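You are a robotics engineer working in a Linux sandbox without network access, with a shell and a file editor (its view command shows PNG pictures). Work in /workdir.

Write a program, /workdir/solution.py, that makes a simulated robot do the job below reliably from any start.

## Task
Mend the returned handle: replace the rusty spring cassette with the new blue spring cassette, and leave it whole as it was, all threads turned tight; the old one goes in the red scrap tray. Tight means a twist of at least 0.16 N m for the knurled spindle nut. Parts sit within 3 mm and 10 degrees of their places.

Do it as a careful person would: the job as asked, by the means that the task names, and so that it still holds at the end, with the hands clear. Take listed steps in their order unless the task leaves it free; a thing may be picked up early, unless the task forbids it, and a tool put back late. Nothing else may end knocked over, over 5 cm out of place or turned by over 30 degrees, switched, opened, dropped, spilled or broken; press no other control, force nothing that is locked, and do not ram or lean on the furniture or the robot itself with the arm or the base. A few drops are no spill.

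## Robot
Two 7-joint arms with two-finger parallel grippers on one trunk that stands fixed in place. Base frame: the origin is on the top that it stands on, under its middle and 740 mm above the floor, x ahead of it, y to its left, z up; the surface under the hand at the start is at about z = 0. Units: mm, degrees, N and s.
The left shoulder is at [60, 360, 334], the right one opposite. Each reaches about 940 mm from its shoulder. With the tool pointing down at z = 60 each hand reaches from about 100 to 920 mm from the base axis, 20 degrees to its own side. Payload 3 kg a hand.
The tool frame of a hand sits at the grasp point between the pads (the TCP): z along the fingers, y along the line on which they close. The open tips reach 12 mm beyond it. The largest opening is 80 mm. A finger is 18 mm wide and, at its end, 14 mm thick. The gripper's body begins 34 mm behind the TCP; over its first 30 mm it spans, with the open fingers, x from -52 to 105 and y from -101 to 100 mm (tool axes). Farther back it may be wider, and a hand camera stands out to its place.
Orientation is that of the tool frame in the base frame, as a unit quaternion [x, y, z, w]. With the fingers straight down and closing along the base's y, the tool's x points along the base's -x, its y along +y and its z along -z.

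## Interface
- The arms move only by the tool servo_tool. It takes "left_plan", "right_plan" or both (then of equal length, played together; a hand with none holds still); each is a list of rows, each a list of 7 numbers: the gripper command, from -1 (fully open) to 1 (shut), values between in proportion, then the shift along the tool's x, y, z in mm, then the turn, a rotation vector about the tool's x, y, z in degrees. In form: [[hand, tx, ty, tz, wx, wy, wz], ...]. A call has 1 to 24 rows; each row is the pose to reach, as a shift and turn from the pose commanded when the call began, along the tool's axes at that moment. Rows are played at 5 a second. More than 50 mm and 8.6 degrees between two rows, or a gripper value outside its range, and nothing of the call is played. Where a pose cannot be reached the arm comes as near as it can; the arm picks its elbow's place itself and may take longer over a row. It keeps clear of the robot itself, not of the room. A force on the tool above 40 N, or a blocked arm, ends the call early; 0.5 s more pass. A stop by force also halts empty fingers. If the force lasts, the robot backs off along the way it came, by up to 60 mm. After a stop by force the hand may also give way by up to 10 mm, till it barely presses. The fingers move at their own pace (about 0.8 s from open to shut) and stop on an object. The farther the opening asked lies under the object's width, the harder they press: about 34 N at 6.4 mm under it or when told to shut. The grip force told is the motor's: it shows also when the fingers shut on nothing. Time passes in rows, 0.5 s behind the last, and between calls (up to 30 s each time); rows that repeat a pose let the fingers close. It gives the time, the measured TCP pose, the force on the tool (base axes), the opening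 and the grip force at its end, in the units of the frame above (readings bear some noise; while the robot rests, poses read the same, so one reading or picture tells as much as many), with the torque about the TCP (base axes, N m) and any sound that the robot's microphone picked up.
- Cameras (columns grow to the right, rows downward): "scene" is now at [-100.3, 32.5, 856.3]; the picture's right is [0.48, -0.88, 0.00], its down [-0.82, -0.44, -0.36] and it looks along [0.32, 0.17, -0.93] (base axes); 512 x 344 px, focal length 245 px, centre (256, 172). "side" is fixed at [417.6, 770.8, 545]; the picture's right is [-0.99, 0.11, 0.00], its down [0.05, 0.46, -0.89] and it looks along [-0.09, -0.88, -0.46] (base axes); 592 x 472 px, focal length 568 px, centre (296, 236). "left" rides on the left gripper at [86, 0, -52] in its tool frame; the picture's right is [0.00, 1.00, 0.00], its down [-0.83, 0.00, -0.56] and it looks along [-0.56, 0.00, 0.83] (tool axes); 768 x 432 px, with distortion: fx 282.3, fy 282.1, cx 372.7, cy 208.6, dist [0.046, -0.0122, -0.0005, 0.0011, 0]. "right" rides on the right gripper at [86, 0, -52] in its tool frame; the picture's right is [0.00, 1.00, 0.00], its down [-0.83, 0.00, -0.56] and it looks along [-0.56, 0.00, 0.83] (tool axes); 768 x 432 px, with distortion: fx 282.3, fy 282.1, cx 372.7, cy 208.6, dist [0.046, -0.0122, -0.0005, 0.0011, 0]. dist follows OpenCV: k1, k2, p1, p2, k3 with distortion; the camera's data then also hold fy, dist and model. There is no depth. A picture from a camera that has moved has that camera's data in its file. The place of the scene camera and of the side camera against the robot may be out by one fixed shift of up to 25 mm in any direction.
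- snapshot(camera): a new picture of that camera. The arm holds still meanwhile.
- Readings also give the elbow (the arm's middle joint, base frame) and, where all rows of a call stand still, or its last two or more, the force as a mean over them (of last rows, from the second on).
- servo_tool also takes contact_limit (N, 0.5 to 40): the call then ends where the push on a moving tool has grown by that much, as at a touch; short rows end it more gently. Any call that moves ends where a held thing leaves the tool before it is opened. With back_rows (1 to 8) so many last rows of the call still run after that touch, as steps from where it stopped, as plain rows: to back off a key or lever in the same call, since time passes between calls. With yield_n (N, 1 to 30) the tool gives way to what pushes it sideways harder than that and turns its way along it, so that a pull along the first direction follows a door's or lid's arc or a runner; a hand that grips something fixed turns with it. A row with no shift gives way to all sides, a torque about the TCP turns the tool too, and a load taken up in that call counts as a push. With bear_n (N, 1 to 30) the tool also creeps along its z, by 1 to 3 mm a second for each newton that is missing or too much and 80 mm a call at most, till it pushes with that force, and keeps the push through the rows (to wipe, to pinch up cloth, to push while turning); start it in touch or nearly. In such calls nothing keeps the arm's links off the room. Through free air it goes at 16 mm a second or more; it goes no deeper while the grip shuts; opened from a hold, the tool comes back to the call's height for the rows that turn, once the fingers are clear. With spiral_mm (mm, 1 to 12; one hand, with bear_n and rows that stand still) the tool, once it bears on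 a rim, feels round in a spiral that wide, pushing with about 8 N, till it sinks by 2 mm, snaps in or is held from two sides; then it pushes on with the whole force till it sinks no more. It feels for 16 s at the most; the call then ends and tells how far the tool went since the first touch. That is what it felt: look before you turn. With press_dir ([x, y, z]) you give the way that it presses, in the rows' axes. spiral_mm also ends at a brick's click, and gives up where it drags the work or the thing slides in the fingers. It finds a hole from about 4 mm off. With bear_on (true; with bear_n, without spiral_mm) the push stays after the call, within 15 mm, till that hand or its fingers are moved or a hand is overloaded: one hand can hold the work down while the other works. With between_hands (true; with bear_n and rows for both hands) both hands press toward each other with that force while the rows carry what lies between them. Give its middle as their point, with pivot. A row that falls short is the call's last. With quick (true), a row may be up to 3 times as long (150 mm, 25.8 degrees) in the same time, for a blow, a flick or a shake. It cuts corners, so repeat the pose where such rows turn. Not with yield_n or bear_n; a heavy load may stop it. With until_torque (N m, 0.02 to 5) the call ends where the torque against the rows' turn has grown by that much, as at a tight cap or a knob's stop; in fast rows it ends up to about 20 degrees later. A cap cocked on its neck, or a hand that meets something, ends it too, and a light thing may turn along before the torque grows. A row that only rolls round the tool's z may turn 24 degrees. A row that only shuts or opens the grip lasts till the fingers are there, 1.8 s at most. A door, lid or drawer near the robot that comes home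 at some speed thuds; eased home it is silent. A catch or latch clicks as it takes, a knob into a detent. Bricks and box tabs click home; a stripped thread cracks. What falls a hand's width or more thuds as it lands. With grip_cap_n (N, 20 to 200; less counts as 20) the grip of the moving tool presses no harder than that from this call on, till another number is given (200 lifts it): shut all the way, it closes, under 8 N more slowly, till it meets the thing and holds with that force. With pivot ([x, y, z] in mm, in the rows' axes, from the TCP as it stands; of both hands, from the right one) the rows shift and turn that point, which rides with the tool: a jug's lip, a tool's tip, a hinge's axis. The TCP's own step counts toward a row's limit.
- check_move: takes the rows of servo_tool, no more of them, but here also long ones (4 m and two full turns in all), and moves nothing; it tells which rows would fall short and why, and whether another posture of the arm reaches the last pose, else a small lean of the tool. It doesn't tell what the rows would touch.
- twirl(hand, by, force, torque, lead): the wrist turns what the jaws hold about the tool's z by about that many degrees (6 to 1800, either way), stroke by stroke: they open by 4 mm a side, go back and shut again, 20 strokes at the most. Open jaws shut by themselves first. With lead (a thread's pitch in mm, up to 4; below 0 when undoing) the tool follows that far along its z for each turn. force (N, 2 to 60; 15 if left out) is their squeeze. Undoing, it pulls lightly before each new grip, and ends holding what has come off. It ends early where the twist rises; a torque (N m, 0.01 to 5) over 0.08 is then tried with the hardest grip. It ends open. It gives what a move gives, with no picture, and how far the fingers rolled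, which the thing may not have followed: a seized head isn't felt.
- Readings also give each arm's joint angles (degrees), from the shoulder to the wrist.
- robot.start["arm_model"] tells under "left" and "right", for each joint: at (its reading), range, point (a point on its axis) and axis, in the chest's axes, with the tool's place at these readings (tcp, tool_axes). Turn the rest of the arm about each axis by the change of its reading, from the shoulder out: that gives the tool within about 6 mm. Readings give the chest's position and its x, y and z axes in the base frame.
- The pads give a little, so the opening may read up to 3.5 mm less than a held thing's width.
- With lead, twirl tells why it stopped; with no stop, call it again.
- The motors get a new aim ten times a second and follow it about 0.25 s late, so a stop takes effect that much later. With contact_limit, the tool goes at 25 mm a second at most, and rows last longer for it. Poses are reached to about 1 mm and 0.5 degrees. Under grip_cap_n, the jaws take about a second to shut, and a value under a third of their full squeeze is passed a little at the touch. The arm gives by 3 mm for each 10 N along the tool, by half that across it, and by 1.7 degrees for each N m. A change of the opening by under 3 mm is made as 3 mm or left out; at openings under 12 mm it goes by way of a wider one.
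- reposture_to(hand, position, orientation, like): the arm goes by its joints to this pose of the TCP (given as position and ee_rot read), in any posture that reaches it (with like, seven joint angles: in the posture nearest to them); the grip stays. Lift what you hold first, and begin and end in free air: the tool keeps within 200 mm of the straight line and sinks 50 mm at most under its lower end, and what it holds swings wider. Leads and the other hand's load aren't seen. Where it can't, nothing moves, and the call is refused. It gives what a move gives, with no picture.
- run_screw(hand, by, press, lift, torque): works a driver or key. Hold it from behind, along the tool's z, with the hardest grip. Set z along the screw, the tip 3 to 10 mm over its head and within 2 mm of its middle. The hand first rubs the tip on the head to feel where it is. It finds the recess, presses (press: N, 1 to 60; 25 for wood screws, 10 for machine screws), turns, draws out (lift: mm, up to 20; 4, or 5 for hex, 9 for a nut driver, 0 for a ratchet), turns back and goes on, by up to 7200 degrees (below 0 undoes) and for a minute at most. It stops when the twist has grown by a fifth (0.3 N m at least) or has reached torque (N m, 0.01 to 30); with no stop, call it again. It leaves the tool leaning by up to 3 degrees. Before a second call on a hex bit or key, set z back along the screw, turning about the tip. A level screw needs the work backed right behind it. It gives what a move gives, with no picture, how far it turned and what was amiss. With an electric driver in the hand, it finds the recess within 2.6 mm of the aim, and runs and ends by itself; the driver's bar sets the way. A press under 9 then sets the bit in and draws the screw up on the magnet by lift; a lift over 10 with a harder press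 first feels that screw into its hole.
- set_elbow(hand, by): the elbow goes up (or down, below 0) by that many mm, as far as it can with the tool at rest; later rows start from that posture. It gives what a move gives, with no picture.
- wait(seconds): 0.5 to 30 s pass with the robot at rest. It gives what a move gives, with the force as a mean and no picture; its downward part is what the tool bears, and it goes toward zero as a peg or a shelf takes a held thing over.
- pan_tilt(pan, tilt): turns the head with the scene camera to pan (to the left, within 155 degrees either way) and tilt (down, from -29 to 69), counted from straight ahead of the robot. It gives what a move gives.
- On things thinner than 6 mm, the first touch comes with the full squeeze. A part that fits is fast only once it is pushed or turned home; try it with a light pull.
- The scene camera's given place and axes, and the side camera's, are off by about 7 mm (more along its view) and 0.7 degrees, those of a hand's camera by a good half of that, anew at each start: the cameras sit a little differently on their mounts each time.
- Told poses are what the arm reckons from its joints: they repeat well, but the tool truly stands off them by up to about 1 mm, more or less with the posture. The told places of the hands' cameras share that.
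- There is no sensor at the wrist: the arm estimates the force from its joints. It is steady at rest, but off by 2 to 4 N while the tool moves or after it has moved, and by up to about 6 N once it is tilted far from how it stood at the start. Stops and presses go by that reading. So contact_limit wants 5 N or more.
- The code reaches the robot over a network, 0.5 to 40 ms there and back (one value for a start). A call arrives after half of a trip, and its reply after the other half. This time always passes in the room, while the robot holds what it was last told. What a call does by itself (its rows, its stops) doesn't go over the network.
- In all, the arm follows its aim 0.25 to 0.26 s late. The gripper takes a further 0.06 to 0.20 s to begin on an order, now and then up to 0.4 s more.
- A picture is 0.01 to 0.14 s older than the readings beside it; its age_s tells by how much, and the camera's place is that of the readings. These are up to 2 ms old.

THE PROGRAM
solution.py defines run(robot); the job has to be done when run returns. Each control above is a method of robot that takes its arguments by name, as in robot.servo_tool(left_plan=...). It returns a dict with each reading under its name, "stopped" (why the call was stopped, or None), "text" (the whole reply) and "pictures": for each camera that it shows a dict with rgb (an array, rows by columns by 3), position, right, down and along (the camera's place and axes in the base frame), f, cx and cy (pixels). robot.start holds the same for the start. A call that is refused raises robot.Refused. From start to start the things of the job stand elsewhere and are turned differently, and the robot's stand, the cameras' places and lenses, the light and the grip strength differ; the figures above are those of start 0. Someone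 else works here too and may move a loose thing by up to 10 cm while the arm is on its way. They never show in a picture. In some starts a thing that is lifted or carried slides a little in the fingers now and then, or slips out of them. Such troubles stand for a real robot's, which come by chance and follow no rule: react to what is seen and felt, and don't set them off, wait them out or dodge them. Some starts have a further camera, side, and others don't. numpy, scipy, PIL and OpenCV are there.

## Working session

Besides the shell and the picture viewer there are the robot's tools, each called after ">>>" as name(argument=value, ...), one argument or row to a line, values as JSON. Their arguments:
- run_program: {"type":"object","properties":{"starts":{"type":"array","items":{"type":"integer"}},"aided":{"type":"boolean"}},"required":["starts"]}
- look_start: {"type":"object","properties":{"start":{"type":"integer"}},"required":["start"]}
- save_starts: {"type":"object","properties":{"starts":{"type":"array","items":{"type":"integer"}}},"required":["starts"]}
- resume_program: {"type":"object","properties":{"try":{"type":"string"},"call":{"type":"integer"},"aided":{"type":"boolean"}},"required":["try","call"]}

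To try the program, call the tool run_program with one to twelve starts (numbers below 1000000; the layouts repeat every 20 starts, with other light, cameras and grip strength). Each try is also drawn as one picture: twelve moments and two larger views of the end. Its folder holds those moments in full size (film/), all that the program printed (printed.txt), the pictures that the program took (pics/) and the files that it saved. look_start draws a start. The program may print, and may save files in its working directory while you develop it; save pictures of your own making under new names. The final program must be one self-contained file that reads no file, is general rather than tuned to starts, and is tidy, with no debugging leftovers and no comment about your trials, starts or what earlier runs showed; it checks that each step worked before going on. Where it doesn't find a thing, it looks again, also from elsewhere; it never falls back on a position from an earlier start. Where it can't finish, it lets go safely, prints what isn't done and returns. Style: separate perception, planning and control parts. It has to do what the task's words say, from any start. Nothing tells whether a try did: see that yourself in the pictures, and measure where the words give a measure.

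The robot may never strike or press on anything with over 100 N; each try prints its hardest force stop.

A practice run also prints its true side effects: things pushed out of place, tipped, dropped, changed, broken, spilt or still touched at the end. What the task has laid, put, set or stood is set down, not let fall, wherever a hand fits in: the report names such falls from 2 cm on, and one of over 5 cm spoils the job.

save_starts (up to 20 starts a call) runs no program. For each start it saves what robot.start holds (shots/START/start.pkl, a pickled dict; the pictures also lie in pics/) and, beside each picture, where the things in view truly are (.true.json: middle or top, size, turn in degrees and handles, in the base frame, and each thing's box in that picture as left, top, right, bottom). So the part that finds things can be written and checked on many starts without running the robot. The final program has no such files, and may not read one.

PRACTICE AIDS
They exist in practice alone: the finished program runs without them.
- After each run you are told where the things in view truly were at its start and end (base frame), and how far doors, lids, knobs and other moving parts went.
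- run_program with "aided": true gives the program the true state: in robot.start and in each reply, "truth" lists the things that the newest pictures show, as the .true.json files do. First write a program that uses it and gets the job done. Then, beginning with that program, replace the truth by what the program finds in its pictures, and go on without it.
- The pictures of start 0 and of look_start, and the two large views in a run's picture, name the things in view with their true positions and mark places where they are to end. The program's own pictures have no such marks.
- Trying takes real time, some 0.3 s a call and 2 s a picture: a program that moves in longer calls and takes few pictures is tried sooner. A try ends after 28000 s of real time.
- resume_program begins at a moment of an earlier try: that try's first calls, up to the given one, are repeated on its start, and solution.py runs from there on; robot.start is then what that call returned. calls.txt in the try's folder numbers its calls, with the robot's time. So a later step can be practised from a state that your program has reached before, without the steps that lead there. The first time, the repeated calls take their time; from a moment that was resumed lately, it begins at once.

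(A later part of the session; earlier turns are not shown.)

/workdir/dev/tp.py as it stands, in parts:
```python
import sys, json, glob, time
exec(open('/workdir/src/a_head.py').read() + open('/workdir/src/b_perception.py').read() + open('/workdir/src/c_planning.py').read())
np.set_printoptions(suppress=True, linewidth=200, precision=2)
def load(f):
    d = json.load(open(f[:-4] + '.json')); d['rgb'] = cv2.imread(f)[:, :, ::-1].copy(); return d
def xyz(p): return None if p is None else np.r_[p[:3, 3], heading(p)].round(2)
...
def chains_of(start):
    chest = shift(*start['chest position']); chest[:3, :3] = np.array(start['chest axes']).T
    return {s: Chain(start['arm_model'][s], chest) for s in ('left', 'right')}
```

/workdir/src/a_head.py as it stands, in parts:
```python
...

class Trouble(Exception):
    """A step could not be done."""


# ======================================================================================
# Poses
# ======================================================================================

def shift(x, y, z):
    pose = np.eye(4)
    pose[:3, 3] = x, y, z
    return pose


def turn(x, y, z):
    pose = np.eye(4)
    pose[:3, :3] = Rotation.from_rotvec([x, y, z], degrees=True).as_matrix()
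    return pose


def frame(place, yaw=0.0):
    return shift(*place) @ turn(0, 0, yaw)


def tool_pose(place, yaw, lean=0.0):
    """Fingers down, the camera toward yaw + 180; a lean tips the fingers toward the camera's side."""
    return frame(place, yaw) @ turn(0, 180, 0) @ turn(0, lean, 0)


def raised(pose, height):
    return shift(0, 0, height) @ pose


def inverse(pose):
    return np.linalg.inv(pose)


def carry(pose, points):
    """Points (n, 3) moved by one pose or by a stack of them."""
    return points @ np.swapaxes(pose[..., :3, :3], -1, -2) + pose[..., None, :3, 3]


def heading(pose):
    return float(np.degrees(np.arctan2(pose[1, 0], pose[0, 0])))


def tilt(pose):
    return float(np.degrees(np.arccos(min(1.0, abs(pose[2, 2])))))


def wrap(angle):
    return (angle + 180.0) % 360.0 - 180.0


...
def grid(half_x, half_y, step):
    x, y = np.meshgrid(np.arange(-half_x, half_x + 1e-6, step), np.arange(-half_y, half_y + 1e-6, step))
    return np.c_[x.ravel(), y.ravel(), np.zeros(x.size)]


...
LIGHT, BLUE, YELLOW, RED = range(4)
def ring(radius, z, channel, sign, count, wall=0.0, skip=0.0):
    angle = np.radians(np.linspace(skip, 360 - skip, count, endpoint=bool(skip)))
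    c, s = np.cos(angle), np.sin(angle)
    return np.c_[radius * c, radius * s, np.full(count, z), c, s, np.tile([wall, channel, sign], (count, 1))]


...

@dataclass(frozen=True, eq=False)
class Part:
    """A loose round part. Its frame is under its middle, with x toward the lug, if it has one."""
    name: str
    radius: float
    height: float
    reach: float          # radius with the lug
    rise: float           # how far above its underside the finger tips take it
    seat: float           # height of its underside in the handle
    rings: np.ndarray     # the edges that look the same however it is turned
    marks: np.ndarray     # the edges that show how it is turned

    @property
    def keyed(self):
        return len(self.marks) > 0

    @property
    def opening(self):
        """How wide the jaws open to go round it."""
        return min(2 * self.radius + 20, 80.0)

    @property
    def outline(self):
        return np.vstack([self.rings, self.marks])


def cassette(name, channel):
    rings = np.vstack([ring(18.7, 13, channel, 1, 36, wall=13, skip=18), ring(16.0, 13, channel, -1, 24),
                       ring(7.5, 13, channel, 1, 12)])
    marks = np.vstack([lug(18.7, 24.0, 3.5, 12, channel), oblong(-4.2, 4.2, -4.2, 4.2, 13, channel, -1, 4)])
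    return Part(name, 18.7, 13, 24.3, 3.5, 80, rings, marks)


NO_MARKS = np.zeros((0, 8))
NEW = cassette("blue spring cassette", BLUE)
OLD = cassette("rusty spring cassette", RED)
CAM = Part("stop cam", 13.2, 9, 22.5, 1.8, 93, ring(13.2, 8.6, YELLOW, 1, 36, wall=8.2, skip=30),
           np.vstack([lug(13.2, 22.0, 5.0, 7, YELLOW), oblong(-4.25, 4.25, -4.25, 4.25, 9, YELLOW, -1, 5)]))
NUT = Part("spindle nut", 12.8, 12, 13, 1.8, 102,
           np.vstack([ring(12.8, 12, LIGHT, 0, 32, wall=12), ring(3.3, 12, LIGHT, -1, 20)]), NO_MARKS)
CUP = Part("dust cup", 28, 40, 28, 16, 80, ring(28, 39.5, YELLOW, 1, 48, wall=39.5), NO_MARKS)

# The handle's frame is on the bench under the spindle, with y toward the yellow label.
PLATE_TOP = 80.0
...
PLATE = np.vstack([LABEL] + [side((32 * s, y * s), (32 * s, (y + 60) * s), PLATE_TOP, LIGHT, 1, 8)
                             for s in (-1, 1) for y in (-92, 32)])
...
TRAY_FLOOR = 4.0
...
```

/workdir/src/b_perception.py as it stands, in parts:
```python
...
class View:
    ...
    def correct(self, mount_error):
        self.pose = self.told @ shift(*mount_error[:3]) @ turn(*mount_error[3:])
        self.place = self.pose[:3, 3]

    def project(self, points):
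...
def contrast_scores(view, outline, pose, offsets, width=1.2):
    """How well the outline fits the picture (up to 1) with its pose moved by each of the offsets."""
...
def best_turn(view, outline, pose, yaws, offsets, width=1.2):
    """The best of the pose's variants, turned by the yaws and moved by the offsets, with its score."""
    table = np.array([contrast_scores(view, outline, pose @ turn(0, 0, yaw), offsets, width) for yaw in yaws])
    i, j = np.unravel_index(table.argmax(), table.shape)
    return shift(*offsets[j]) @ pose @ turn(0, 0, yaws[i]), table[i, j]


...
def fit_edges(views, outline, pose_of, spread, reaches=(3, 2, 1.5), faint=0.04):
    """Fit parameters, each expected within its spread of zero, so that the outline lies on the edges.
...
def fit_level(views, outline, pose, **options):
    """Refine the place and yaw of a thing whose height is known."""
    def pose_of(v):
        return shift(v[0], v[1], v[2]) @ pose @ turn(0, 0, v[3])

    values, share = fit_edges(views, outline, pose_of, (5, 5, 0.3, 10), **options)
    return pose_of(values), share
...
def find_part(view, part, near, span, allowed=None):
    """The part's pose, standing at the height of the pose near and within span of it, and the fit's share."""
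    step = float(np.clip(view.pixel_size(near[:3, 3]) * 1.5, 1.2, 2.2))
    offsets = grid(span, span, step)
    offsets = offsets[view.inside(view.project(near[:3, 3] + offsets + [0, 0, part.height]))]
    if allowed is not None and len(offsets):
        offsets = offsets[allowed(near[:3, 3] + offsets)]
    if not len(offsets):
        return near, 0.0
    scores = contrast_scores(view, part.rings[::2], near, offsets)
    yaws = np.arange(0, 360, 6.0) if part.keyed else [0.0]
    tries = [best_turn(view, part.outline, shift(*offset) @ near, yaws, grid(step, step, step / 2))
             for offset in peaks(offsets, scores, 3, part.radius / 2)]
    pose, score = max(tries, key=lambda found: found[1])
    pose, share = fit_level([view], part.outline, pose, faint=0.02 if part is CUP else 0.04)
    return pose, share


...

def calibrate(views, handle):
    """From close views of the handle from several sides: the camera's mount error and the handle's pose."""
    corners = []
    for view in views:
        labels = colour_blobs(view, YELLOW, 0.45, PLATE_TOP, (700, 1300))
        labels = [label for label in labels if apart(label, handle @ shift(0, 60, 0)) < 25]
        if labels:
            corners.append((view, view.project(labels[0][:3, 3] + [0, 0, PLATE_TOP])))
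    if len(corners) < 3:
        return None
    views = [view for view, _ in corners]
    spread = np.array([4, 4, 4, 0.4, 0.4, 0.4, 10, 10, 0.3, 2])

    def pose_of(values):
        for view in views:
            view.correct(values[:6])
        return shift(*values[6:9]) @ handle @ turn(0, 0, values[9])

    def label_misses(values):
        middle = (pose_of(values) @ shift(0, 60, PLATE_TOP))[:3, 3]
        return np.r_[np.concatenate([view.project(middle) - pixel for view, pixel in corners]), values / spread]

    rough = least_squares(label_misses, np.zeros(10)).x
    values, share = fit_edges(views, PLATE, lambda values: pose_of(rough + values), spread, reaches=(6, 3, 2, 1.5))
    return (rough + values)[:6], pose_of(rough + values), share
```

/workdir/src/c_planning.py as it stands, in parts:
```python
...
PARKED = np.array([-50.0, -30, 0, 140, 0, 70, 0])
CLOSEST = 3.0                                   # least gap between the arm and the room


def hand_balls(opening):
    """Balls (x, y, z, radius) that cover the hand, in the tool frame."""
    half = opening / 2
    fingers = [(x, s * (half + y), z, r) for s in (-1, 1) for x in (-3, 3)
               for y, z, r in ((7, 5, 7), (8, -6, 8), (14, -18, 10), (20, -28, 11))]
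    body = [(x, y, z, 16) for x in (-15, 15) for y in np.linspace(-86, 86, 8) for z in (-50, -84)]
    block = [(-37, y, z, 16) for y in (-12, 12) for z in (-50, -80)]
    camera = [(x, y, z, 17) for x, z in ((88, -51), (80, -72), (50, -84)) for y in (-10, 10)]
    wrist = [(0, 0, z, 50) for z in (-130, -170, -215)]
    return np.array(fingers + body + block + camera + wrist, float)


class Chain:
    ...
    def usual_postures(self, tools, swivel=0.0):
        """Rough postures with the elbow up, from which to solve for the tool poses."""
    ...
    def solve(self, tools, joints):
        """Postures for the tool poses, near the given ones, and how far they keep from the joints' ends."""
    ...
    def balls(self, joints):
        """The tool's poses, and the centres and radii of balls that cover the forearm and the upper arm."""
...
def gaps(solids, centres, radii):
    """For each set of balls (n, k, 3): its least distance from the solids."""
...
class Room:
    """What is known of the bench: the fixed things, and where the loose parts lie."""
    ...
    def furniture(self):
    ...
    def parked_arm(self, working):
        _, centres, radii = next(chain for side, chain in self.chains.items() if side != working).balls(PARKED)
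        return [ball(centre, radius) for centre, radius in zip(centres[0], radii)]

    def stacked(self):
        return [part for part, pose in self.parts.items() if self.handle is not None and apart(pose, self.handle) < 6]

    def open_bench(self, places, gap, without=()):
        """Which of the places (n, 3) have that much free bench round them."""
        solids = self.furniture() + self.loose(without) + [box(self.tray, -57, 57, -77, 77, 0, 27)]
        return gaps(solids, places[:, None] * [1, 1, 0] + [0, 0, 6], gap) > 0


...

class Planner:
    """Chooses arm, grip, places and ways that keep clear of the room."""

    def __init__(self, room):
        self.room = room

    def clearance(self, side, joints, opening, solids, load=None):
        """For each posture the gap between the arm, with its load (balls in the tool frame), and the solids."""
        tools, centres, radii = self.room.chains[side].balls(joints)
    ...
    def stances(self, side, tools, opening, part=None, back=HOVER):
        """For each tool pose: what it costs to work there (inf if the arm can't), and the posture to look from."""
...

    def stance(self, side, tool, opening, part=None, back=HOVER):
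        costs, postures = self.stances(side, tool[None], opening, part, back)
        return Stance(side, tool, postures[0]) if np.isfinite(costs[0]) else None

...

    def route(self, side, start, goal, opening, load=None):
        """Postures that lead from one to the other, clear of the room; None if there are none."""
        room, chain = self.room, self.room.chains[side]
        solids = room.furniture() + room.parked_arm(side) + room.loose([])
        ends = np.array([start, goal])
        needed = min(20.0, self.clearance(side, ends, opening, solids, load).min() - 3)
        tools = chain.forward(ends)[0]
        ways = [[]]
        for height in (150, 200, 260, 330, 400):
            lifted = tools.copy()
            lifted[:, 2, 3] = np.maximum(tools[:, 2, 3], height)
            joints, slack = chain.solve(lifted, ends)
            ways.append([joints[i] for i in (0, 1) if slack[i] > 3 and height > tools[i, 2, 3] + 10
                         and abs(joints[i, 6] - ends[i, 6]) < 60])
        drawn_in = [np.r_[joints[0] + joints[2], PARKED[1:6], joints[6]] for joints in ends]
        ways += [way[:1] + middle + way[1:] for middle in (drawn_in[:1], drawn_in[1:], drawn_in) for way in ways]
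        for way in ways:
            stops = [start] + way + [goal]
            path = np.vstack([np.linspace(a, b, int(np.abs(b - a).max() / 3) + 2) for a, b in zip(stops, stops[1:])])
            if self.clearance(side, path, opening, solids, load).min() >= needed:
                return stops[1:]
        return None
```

View /workdir/v/a.png

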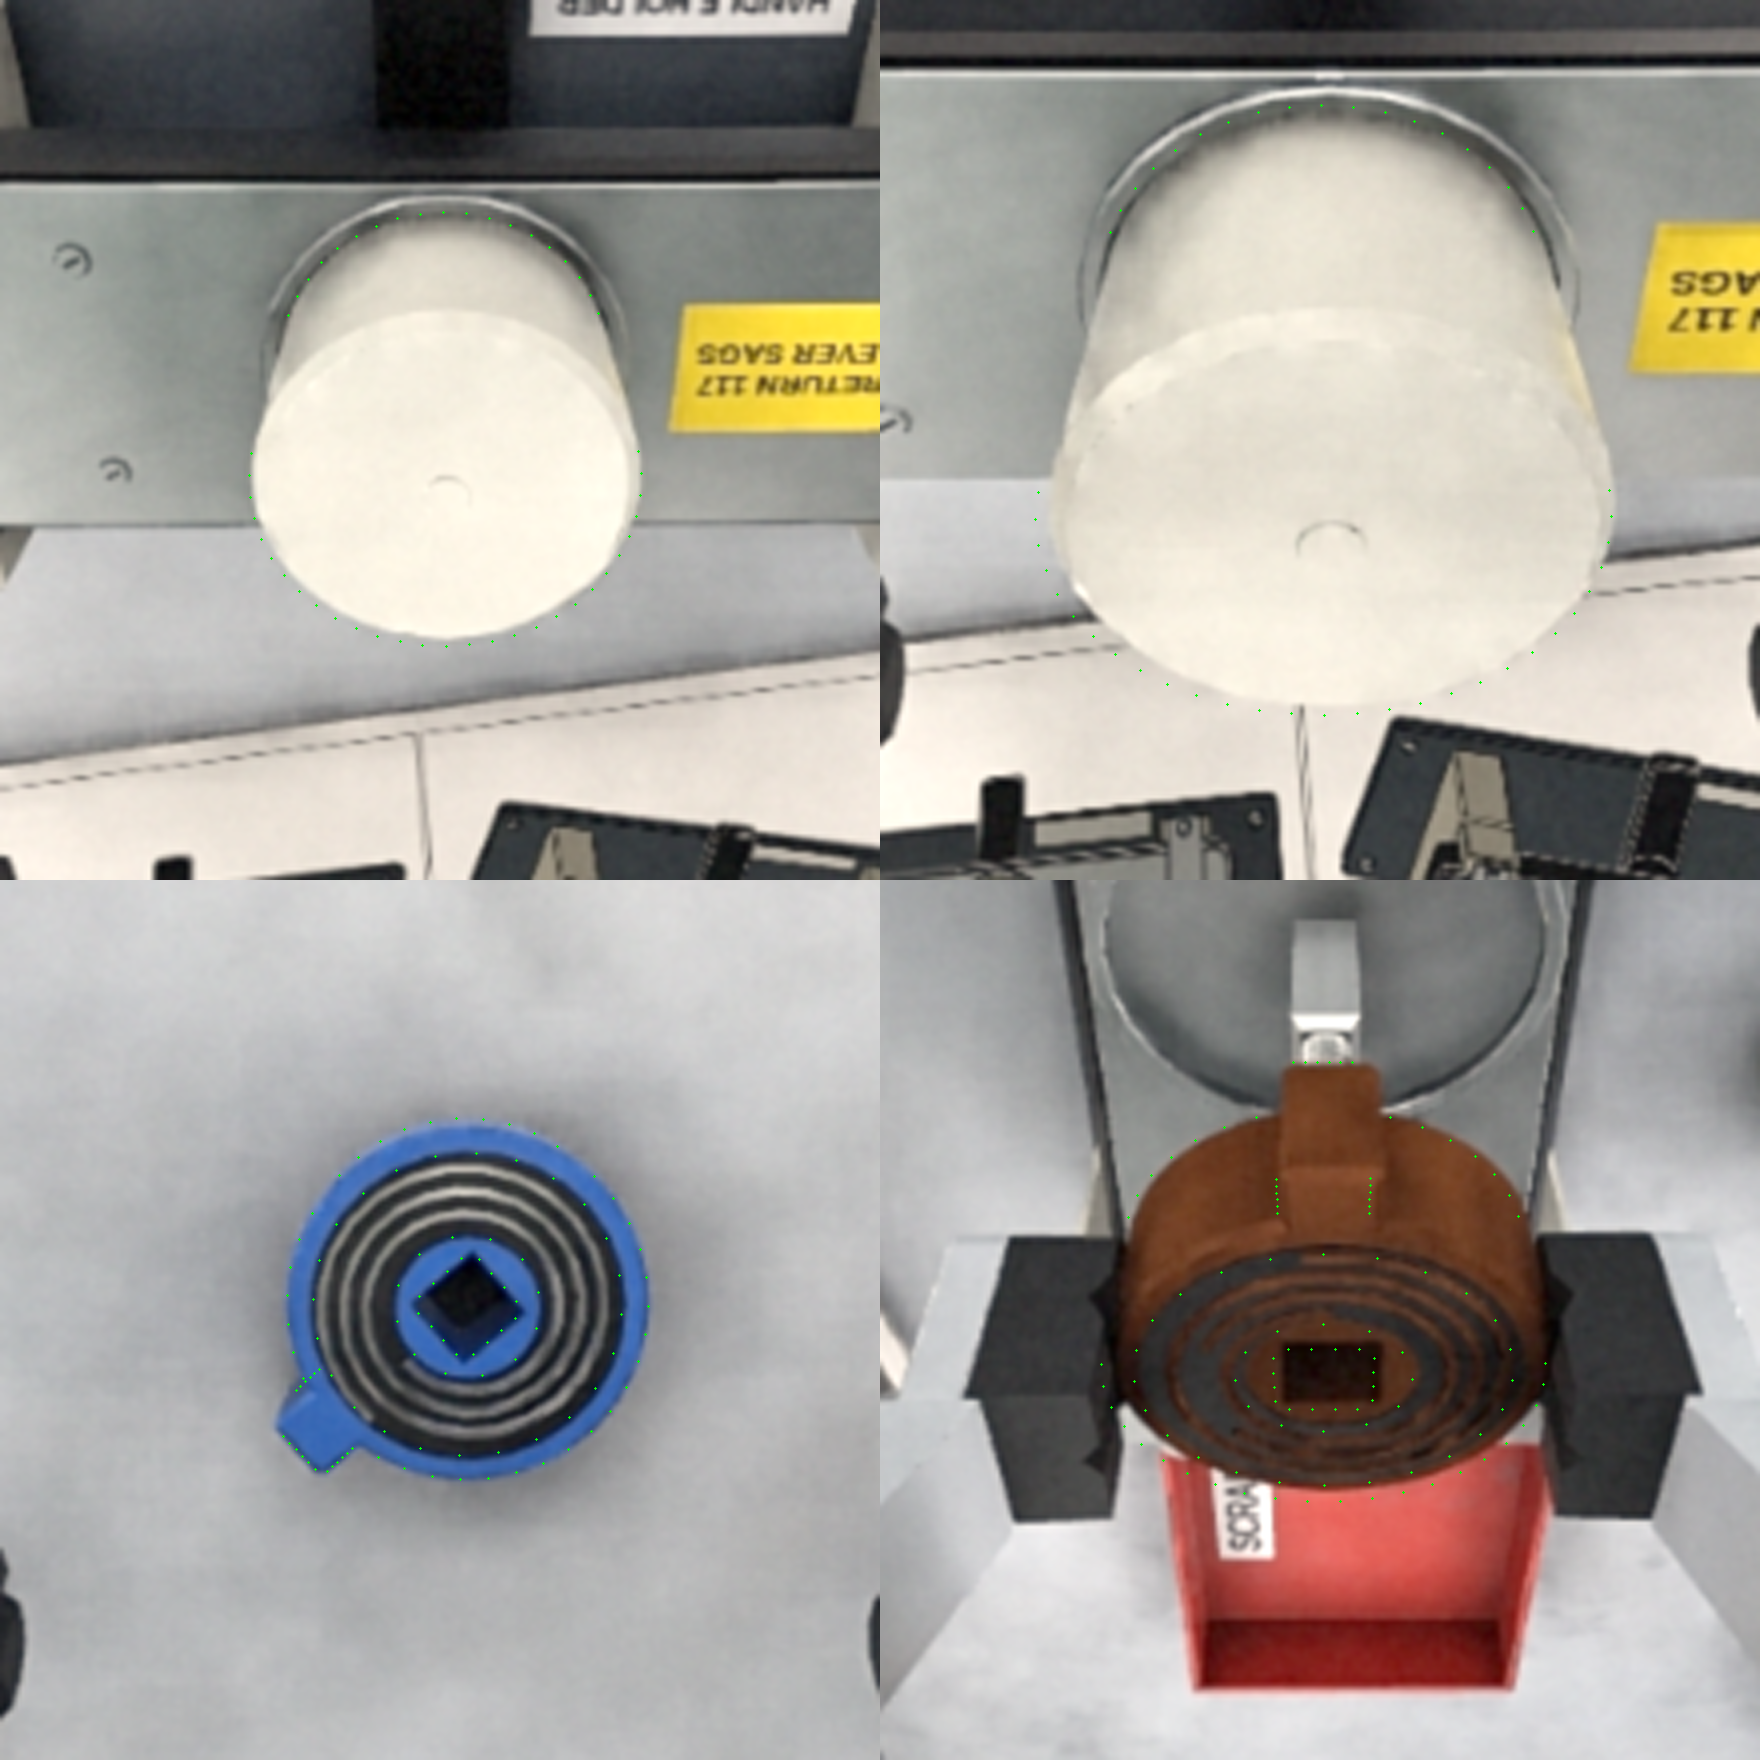

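```bash
cd /workdir; python3 - <<'E'
p='/workdir/src/a_head.py'; s=open(p).read()
s=s.replace('''CUP = Part("dust cup", 28, 40, 28, 16, 80, ring(28, 39.5, YELLOW, 1, 48, wall=39.5), NO_MARKS)''',
'''CUP = Part("dust cup", 28, 40, 28, 16, 80,
           np.vstack([ring(28, 38, channel, 1, 48, wall=38) for channel in (YELLOW, LIGHT)]), NO_MARKS)''')
s=s.replace('''class Trouble(Exception):
    """A step could not be done."""
''','''class Trouble(Exception):
    """A step could not be done."""


class Mishap(Trouble):
    """Something went wrong that another try may put right."""
''')
open(p,'w').write(s)

p='/workdir/src/b_perception.py'; s=open(p).read()
s=s.replace('''        return shift(v[0], v[1], v[2]) @ pose @ turn(0, 0, v[3])

    values, share = fit_edges(views, outline, pose_of, (5, 5, 0.3, 10), **options)''','''        return shift(v[0], v[1], 0) @ pose @ turn(0, 0, v[2])

    values, share = fit_edges(views, outline, pose_of, (5, 5, 10), **options)''')
s=s.replace('''    pose, share = fit_level([view], part.outline, pose, faint=0.02 if part is CUP else 0.04)
    return pose, share
''','''    return fit_level([view], part.outline, pose)


def find_in_hand(view, part, tool, grip, search):
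    """The grip (the tool's pose in the part's frame) that the picture shows, and the fit's share.

    The jaws keep the part between them; it may have slid along the pads, and tipped or turned there.
    """
    def pose_of(v):
        return tool @ shift(v[0], v[1], v[2]) @ turn(0, v[3], 0) @ inverse(grip) @ turn(0, 0, v[4])

    start = np.zeros(5)
    if search:
        slides = grid(8, 8, 1.0)[:, [0, 2, 1]]
        tries = [(contrast_scores(view, part.outline, pose_of([0, 0, 0, tip, yaw]), slides @ tool[:3, :3].T, 0.8)
                  - 0.002 * np.linalg.norm(slides, axis=1) - 0.001 * (abs(tip) + abs(yaw)), tip, yaw)
                 for tip in range(-24, 25, 6) for yaw in ((-8, 0, 8) if part.keyed else (0,))]
        scores, tip, yaw = max(tries, key=lambda found: found[0].max())
        start = np.r_[slides[scores.argmax()], tip, yaw]
    values, share = fit_edges([view], part.outline, lambda v: pose_of(start + v), (1.5, 1, 1.5, 2, 5))
    return inverse(pose_of(start + values)) @ tool, share


def picture_shift(view, outline, pose, other):
    """By how many pixels the outline lies elsewhere in the picture at the other pose."""
    pixels = [view.project(carry(p, outline[:, :3])) for p in (pose, other)]
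    return float(np.linalg.norm(pixels[0] - pixels[1], axis=1).mean())
''')
a=s.index('def calibrate(')
s=s[:a]+'''def calibrate(views, handle):
    """From close views of the handle from several sides: the camera's mount error and the handle's pose."""
    label = np.array([[0, 60, PLATE_TOP]])
    seen = [view.project(carry(best_turn(view, PLATE, handle, [0.0], grid(14, 14, 1))[0], label)) for view in views]
    spread = np.array([4, 4, 4, 0.4, 0.4, 0.4, 10, 10, 2])

    def pose_of(values):
        for view in views:
            view.correct(values[:6])
        return shift(*values[6:8], 0) @ handle @ turn(0, 0, values[8])

    def label_misses(values):
        middle = carry(pose_of(values), label)
        return np.r_[np.ravel([view.project(middle) - pixel for view, pixel in zip(views, seen)]) / 2, values / spread]

    rough = least_squares(label_misses, np.zeros(9)).x
    values, share = fit_edges(views, PLATE, lambda values: pose_of(rough + values), spread, reaches=(6, 3, 2, 1.5))
    return (rough + values)[:6], pose_of(rough + values), share
'''
open(p,'w').write(s)
E
cat > src/c_planning.py.new <<'E'
E
rm src/c_planning.py.new
python3 - <<'E'
p='/workdir/src/c_planning.py'; s=open(p).read()
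s=s.replace("wrist = [(0, 0, z, 50) for z in (-130, -170, -215)]","wrist = [(0, 0, -135, 62), (0, 0, -175, 50), (0, 0, -215, 50)]")
a=s.index('@dataclass\nclass Stance')
b=s.index('class Planner')
s=s[:a]+'''@dataclass
class Goal:
    """The poses in which a part may end, and what each costs."""
    places: np.ndarray
    costs: np.ndarray
    on_spindle: bool = False

    @classmethod
    def among(cls, spots, costs, yaws, on_spindle=False):
        places = np.array([spot @ turn(0, 0, yaw) for spot in spots for yaw in yaws])
        return cls(places, np.repeat(np.array(costs, float), len(yaws)), on_spindle)


@dataclass
class Leg:
    """One carry of a part: by which arm, with which grip (the tool's pose in the part's frame), and where to."""
    side: str
    grip: np.ndarray
    goal: Goal
    cost: float


'''+s[b:]
a=s.index('    def stance(self')
b=s.index('    def route(')
s=s[:a]+'''    def spindle(self, part):
        yaws = [part.lug_way] if part.keyed else EVERY_WAY
        return Goal.among([raised(self.room.handle, part.seat)], [0], yaws, on_spindle=True)

    def plate(self, part, along):
        yaws = [part.lug_way] if part.keyed else EVERY_WAY
        return Goal.among([self.room.handle @ shift(0, along, PLATE_TOP)], [0], yaws)

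    def tray(self):
        offsets = grid(14, 28, 14)
        spots = [self.room.tray @ shift(x, y, TRAY_FLOOR) for x, y, _ in offsets]
        return Goal.among(spots, np.linalg.norm(offsets, axis=1) / 20, EVERY_WAY[::2])

    def bench(self, part):
        """Free places on the bench, the roomy ones near the handle first."""
        room = self.room
        spots = grid(160, 400, 40) + [260, 0, 0]
        spots = spots[room.open_bench(spots, part.reach + 20, [part])]
        cramped = sum(~room.open_bench(spots, gap, [part]) for gap in (60, 75, 90))
        crowded = sum(np.linalg.norm(spots - pose[:3, 3], axis=1) < 170
                      for other, pose in room.parts.items() if other is not part and pose[2, 3] < 2)
        costs = np.linalg.norm(spots - room.handle[:3, 3], axis=1) / 200 + 0.7 * cramped + 2 * crowded
        return Goal.among([shift(*spot) for spot in spots], costs, EVERY_WAY[::2])

    @staticmethod
    def grips(part, exact):
        """Tool poses in the part's frame, with their costs. The exact ones are fit for work on the spindle."""
        grips, costs = [], []
        for yaw, lean in itertools.product(EVERY_WAY, (0,) if exact else (0, 15, 30)):
            to_lug = abs(wrap(2 * yaw)) / 2 if part.keyed else 0
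            if to_lug <= 30 or not exact:
                tip = part.rise + 9 * np.sin(np.radians(lean))
                grips.append(tool_pose((0, 0, tip + 3), yaw, lean) @ shift(0, 0, -9))
                costs.append(lean / 10 + (to_lug / 30) ** 2 * 0.4)
        return np.array(grips), np.array(costs)

    def best_place(self, side, part, grip, goal, start=None):
        """Where in the goal the arm best puts the part with that grip: cost, the part's pose, posture above it."""
        best = np.inf, None, None
        order = np.argsort(goal.costs)
        for batch in np.array_split(order, len(order) // 200 + 1):
            if goal.costs[batch[0]] >= best[0]:
                break
            costs, postures = self.stances(side, goal.places[batch] @ grip, part.opening, part)
            costs += goal.costs[batch] + (0 if start is None else np.abs(postures - start).max(1) / 200)
            if costs.min() < best[0]:
                best = costs.min(), goal.places[batch[costs.argmin()]], postures[costs.argmin()]
        return best

    def direct_leg(self, side, part, goal):
        """The best way in which the arm takes the part from where it lies to the goal; None if it can't."""
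        grips, costs = self.grips(part, goal.on_spindle or part in self.room.stacked())
        costs = costs + self.stances(side, self.room.parts[part] @ grips, part.opening, part)[0]
        best = None
        for i in np.argsort(costs)[:12]:
            limit = best.cost if best else np.inf
            if costs[i] + goal.costs.min() >= limit:
                break
            cost = costs[i] + self.best_place(side, part, grips[i], goal)[0]
            if cost < limit:
                best = Leg(side, grips[i], goal, cost)
        return best

    def handover(self, sides, part, goal):
        """The places on the bench from which one of the arms can take the part on to the goal."""
        grips, grip_costs = self.grips(part, True)
        bench, onward = self.bench(part), np.inf
        for side in sides:
            costs = grip_costs + [self.best_place(side, part, grip, goal)[0] for grip in grips]
            if np.isfinite(costs.min()):
                there = self.stances(side, bench.places @ grips[costs.argmin()], part.opening, part)[0]
                onward = np.minimum(onward, there + costs.min())
        costs = bench.costs + 2 * onward
        return Goal(bench.places[np.isfinite(costs)], costs[np.isfinite(costs)])

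    def next_leg(self, part, goal, fitter):
        """The next carry toward the goal. Only the arm called fitter works on the spindle."""
        def best(sides, goal):
            legs = [self.direct_leg(side, part, goal) for side in sides] if len(goal.places) else []
            return min(filter(None, legs), key=lambda leg: leg.cost + 3 * (leg.side != fitter), default=None)

        takers = [fitter] if part in self.room.stacked() else list(self.room.chains)
        bringers = [fitter] if goal.on_spindle else list(self.room.chains)
        direct = best([side for side in takers if side in bringers], goal)
        if direct and direct.cost < EASY:
            return direct
        relay = best(takers, self.handover(bringers, part, goal))
        return direct if direct and (relay is None or direct.cost < relay.cost) else relay

    def fitter(self):
        """The arm that stands better to the handle; the right one where both stand well."""
        tools = raised(self.room.handle, OLD.seat) @ self.grips(NUT, True)[0]
        costs = {side: np.median(self.stances(side, tools, NUT.opening)[0]) for side in self.room.chains}
        return "right" if costs["right"] <= costs["left"] + 1 else "left"

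'''+s[b:]
s=s.replace('''CLOSEST = 3.0                                   # least gap between the arm and the room
''','''CLOSEST = 3.0                                   # least gap between the arm and the room
EASY = 4.0                                      # a carry that costs less needs no change of grip
EVERY_WAY = np.arange(0, 360, 15)
''')
open(p,'w').write(s)
p='/workdir/src/a_head.py'; s=open(p).read()
s=s.replace('''    seat: float           # height of its underside in the handle
''','''    seat: float           # height of its underside in the handle
    lug_way: float        # its yaw in the handle
''')
s=s.replace("24.3, 3.5, 80, rings","24.3, 3.5, 80, -90, rings").replace("22.5, 1.8, 93, ring","22.5, 1.8, 93, 90, ring").replace("13, 1.8, 102,","13, 1.8, 102, 0,").replace("28, 16, 80,","28, 16, 80, 0,")
open(p,'w').write(s)
E
cat > dev/t4.py <<'E'
exec(open('/workdir/dev/tp.py').read())
def truth(k):
    T={}
    for f in glob.glob('shots/%d/pics/*.true.json'%k):
        for t in json.load(open(f))['things']: T[t['name']]=t
    return T
def room_of(k):
    st = pickle.load(open('shots/%d/start.pkl'%k,'rb')); room=Room(chains_of(st)); T=truth(k)
    c=T['dust cup']['centre']; room.handle=frame((c[0],c[1],0)); room.tray=frame((*T['red scrap tray']['top'][:2],0))
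    L=T['handle leaflet']; room.leaflet=frame((*L['centre'][:2],0),L['yaw']+90)@shift(-96.5,0,0)
    B=T['blue spring cassette']; room.parts[NEW]=frame((*B['centre'][:2],0),B['yaw'])@shift(-2.5,0,0)
    for p in (OLD,CAM,NUT,CUP): room.parts[p]=raised(room.handle,p.seat)@turn(0,0,p.lug_way)
    return st,room
def desc(T): return '(%.0f,%.0f,%.0f y%.0f l%.0f)'%(*T[:3,3],wrap(heading(T)+180),tilt(T))
if __name__=='__main__':
  for k in map(int,sys.argv[1:]):
    st,room=room_of(k); P=Planner(room); t=time.time(); fit=P.fitter(); print('==',k,fit,xyz(room.handle),'leaf',xyz(room.leaflet), 'new',xyz(room.parts[NEW]))
    for part,goal in [(CUP,lambda:P.bench(CUP)),(NUT,lambda:P.plate(NUT,60)),(CAM,lambda:P.plate(CAM,-62)),(OLD,P.tray),(NEW,lambda:P.spindle(NEW)),(CAM,lambda:P.spindle(CAM)),(NUT,lambda:P.spindle(NUT)),(CUP,lambda:P.spindle(CUP))]:
        g=goal()
        for n in range(3):
            t=time.time(); leg=P.next_leg(part,g,fit)
            if leg is None: print('   NONE',part.name); break
            src=room.parts[part]@leg.grip; c,q=P.stances(leg.side,src[None],part.opening,part)
            c2,place,q2=P.best_place(leg.side,part,leg.grip,leg.goal,q[0]); room.parts.pop(part)
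            way=P.route(leg.side,q[0],q2,part.opening); room.parts[part]=place
            if part in (NEW,OLD,CUP) or leg.cost>1 or way is None: print('   %-5s %-5s %.1f'%(part.name[:5],leg.side,leg.cost),desc(src),'->',desc(place@leg.grip),q[0].round(),q2.round(),'hops',way and len(way),'%.1fs'%(time.time()-t))
            if leg.goal is g: break
E
python3 dev/t4.py 0 1 2 3 4 5 6
```

```text
== 0 right [200. -70.   0.   0.] leaf [387.63 -54.05   0.     3.  ] new [  21.08 -158.61    0.     40.  ]
   NONE dust cup
   NONE spindle nut
   NONE stop cam
   NONE rusty spring cassette
   NONE blue spring cassette
   NONE stop cam
   NONE spindle nut
   NONE dust cupTraceback (most recent call last):
  File "/workdir/dev/t4.py", line 17, in <module>
    st,room=room_of(k); P=Planner(room); t=time.time(); fit=P.fitter(); print('==',k,fit,xyz(room.handle),'leaf',xyz(room.leaflet), 'new',xyz(room.parts[NEW]))
            ~~~~~~~^^^
  File "/workdir/dev/t4.py", line 9, in room_of
    c=T['dust cup']['centre']; room.handle=frame((c[0],c[1],0)); room.tray=frame((*T['red scrap tray']['top'][:2],0))
                                                                                   ~~~~~~~~~~~~~~~~~~~^^^^^^^
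KeyError: 'top'
```

```bash
cd /workdir; sed -i "s/room.tray=frame((\*T\['red scrap tray'\]\['top'\]\[:2\],0))/room.tray=frame((*(T['red scrap tray'].get('top') or T['red scrap tray']['centre'])[:2],0))/" dev/t4.py; cat > dev/t5.py <<'E'
__name__='x'
exec(open('/workdir/dev/t4.py').read())
st,room=room_of(0); ch=room.chains['right']
tools=np.array([tool_pose((300,-20,110),y) for y in (0,90,180,-90)])
q0=ch.usual_postures(tools); print(q0); print(ch.solve(tools,q0))
ch=room.chains['left']
q0=ch.usual_postures(tools); print(q0); print(ch.solve(tools,q0))
h=hand_balls(76)
tools=np.array([tool_pose((200,-70,110),y) for y in (0,90,180,-90)])
for s in room.furniture()+room.parked_arm('right'): print(gaps([s],carry(tools,h[8:,:3]),h[8:,3]))
E
python3 dev/t5.py
```

```text
[[  54.77   10.      0.    130.      0.     40.     54.77]
 [  54.77   10.      0.    130.      0.     40.    -35.23]
 [  54.77   10.      0.    130.      0.     40.   -125.23]
 [  54.77   10.      0.    130.      0.     40.    144.77]]
(array([[  54.77,    4.71,   -0.  ,  153.34,   -0.  ,   21.96,   54.76],
       [  54.77,    4.7 ,   -0.  ,  153.35,   -0.  ,   21.96,  -35.23],
       [  54.77,    4.7 ,   -0.  ,  153.35,   -0.  ,   21.96, -125.24],
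       [  54.77,    4.7 ,   -0.01,  153.35,   -0.  ,   21.96, -215.24]]), array([20.66, 20.65, 20.65, -6.24]))
[[  57.71   10.      0.    130.      0.     40.     57.72]
 [  57.71   10.      0.    130.      0.     40.    147.72]
 [  57.71   10.      0.    130.      0.     40.   -122.28]
 [  57.71   10.      0.    130.      0.     40.    -32.28]]
(array([[  57.71,    8.74,   -0.  ,  147.17,   -0.  ,   24.1 ,   57.72],
       [  57.71,    8.73,   -0.  ,  147.17,   -0.  ,   24.1 , -212.29],
       [  57.71,    8.73,   -0.  ,  147.18,   -0.  ,   24.09, -122.28],
       [  57.72,    8.73,   -0.  ,  147.18,   -0.  ,   24.1 ,  -32.28]]), array([26.83, -3.29, 26.82, 26.82]))
[ 70.29  70.39 113.35  70.39]
[41.97 40.83 76.91 40.83]
[ 85.68  87.24 135.53  87.24]
[263.19 308.64 263.19 262.59]
[272.43 319.69 272.43 271.35]
[288.04 328.25 288.04 286.91]
[150.81 152.15 150.81 180.12]
[146.   146.06 146.   186.83]
[161.3  161.27 161.3  198.07]
[90. 90. 90. 90.]
[19.   20.51 19.   20.51]
[65.45 58.   65.45 72.06]
[38.31 71.66 56.01 56.  ]
[56.01 56.   38.31 71.66]
[34. 34. 34. 34.]
[173.06 124.43 121.6  124.43]
[323. 283. 280. 283.]
[188.45 145.94 143.94 145.94]
[194.81 151.73 149.81 151.73]
[166.76 202.06 166.76 166.52]
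[162.89 198.54 162.89 162.11]
[161.14 196.71 161.14 159.58]
[279.61 324.09 279.61 277.28]
[588.79 588.79 588.79 588.79]
[636.9 636.9 636.9 636.9]
[546.5 546.5 546.5 546.5]
[597.51 597.51 597.51 597.51]
[510.48 510.48 510.48 510.48]
[564.24 564.24 564.24 564.24]
[500.4 500.4 500.4 500.4]
[482.8 482.8 482.8 482.8]
[374.25 374.25 374.25 374.25]
[454.45 454.45 454.45 454.45]
[326.29 326.29 326.29 326.29]
[339.73 339.73 339.73 339.73]
[259.52 280.42 259.52 269.96]
[364.14 388.31 364.14 374.15]
```

```bash
cd /workdir; cat > dev/t5.py <<'E'
__name__='x'
exec(open('/workdir/dev/t4.py').read())
st,room=room_of(0); P=Planner(room)
for side in ('right','left'):
    ch=room.chains[side]
    tools=np.array([tool_pose((200,-70,110),y) for y in (0,90,180,-90)])
    q,s=ch.solve(tools,ch.usual_postures(tools)); print(q,s)
    print(ch.solve(tools@shift(0,0,-75),q))
    _,c,r=ch.balls(q)
    print(np.array([gaps([s],c[:1,:10],r[:10])[0] for s in room.furniture()+room.parked_arm(side)]))
    print(P.stances(side,tools,76,CUP))
    print((carry(tools,hand_balls(76)[8:,:3])[...,2]-hand_balls(76)[8:,3]).min(1))
print(hand_balls(76)[:16])
E
python3 dev/t5.py
```

```text
[[  64.21   -7.64   -0.01  170.11   -0.     17.54   64.21]
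 [  64.22   -7.65   -0.    170.12   -0.     17.54  -25.79]
 [  64.21   -7.65   -0.01  170.12   -0.     17.54 -115.79]
 [  64.21   -7.65   -0.01  170.12   -0.     17.54 -205.8 ]] [3.89 3.88 3.88 3.2 ]
(array([[  64.21,  -24.67,   -0.01,  168.98,   -0.01,   35.7 ,   64.21],
       [  64.22,  -24.68,   -0.  ,  168.98,   -0.  ,   35.7 ,  -25.79],
       [  64.21,  -24.68,   -0.01,  168.99,   -0.01,   35.7 , -115.79],
       [  64.21,  -24.68,   -0.01,  168.98,   -0.01,   35.7 , -205.8 ]]), array([5.02, 5.02, 5.01, 3.2 ]))
[179.68 170.51 105.15 402.14 394.66 376.44 212.55 180.21  94.6  254.04 183.04 225.94 218.47 174.04 172.05 229.53 327.74 263.04 283.3  336.45 353.9  336.45 447.05 653.05 695.2  600.93 646.   549.48
 598.53 516.8  479.28 354.73 434.87 354.32 346.28 327.31 422.16]
(array([inf, inf, inf, inf]), array([[0., 0., 0., 0., 0., 0., 0.],
       [0., 0., 0., 0., 0., 0., 0.],
       [0., 0., 0., 0., 0., 0., 0.],
       [0., 0., 0., 0., 0., 0., 0.]]))
[98. 98. 98. 98.]
[[  71.95    9.07   -0.    146.65   -0.     24.28   71.96]
 [  71.95    9.06   -0.    146.66   -0.     24.28 -198.05]
 [  71.95    9.06   -0.    146.67   -0.     24.28 -108.04]
 [  71.96    9.06   -0.    146.66   -0.     24.28  -18.04]] [27.35 10.95 27.33 27.34]
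(array([[  71.95,   -2.12,   -0.  ,  145.87,    0.  ,   36.25,   71.96],
       [  71.95,   -2.12,   -0.  ,  145.87,   -0.  ,   36.25, -198.05],
       [  71.95,   -2.13,   -0.  ,  145.88,    0.  ,   36.25, -108.04],
       [  71.96,   -2.12,    0.  ,  145.87,    0.  ,   36.25,  -18.04]]), array([28.13, 10.95, 28.12, 28.13]))
[157.63 149.03  79.49 297.81 281.44 186.73 297.22 280.78 249.37 254.02 183.02 227.74 174.02 223.16 171.98 219.23 314.45 242.64 267.66 262.73 254.58 253.62 329.55 575.72 537.26 532.73 489.81 491.33
 444.99 415.08 382.35 341.54 260.52 235.89 242.9  298.25 197.93]
(array([0.  , 3.39, 0.  , 0.  ]), array([[  71.95,   -2.12,   -0.  ,  145.87,    0.  ,   36.25,   71.96],
       [  71.95,   -2.12,   -0.  ,  145.87,   -0.  ,   36.25, -198.05],
       [  71.95,   -2.13,   -0.  ,  145.88,    0.  ,   36.25, -108.04],
       [  71.96,   -2.12,    0.  ,  145.87,    0.  ,   36.25,  -18.04]]))
[98. 98. 98. 98.]
[[ -3. -45.   5.   7.]
 [ -3. -46.  -6.   8.]
 [ -3. -52. -18.  10.]
 [ -3. -58. -28.  11.]
 [  3. -45.   5.   7.]
 [  3. -46.  -6.   8.]
 [  3. -52. -18.  10.]
 [  3. -58. -28.  11.]
 [ -3.  45.   5.   7.]
 [ -3.  46.  -6.   8.]
 [ -3.  52. -18.  10.]
 [ -3.  58. -28.  11.]
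 [  3.  45.   5.   7.]
 [  3.  46.  -6.   8.]
 [  3.  52. -18.  10.]
 [  3.  58. -28.  11.]]
```

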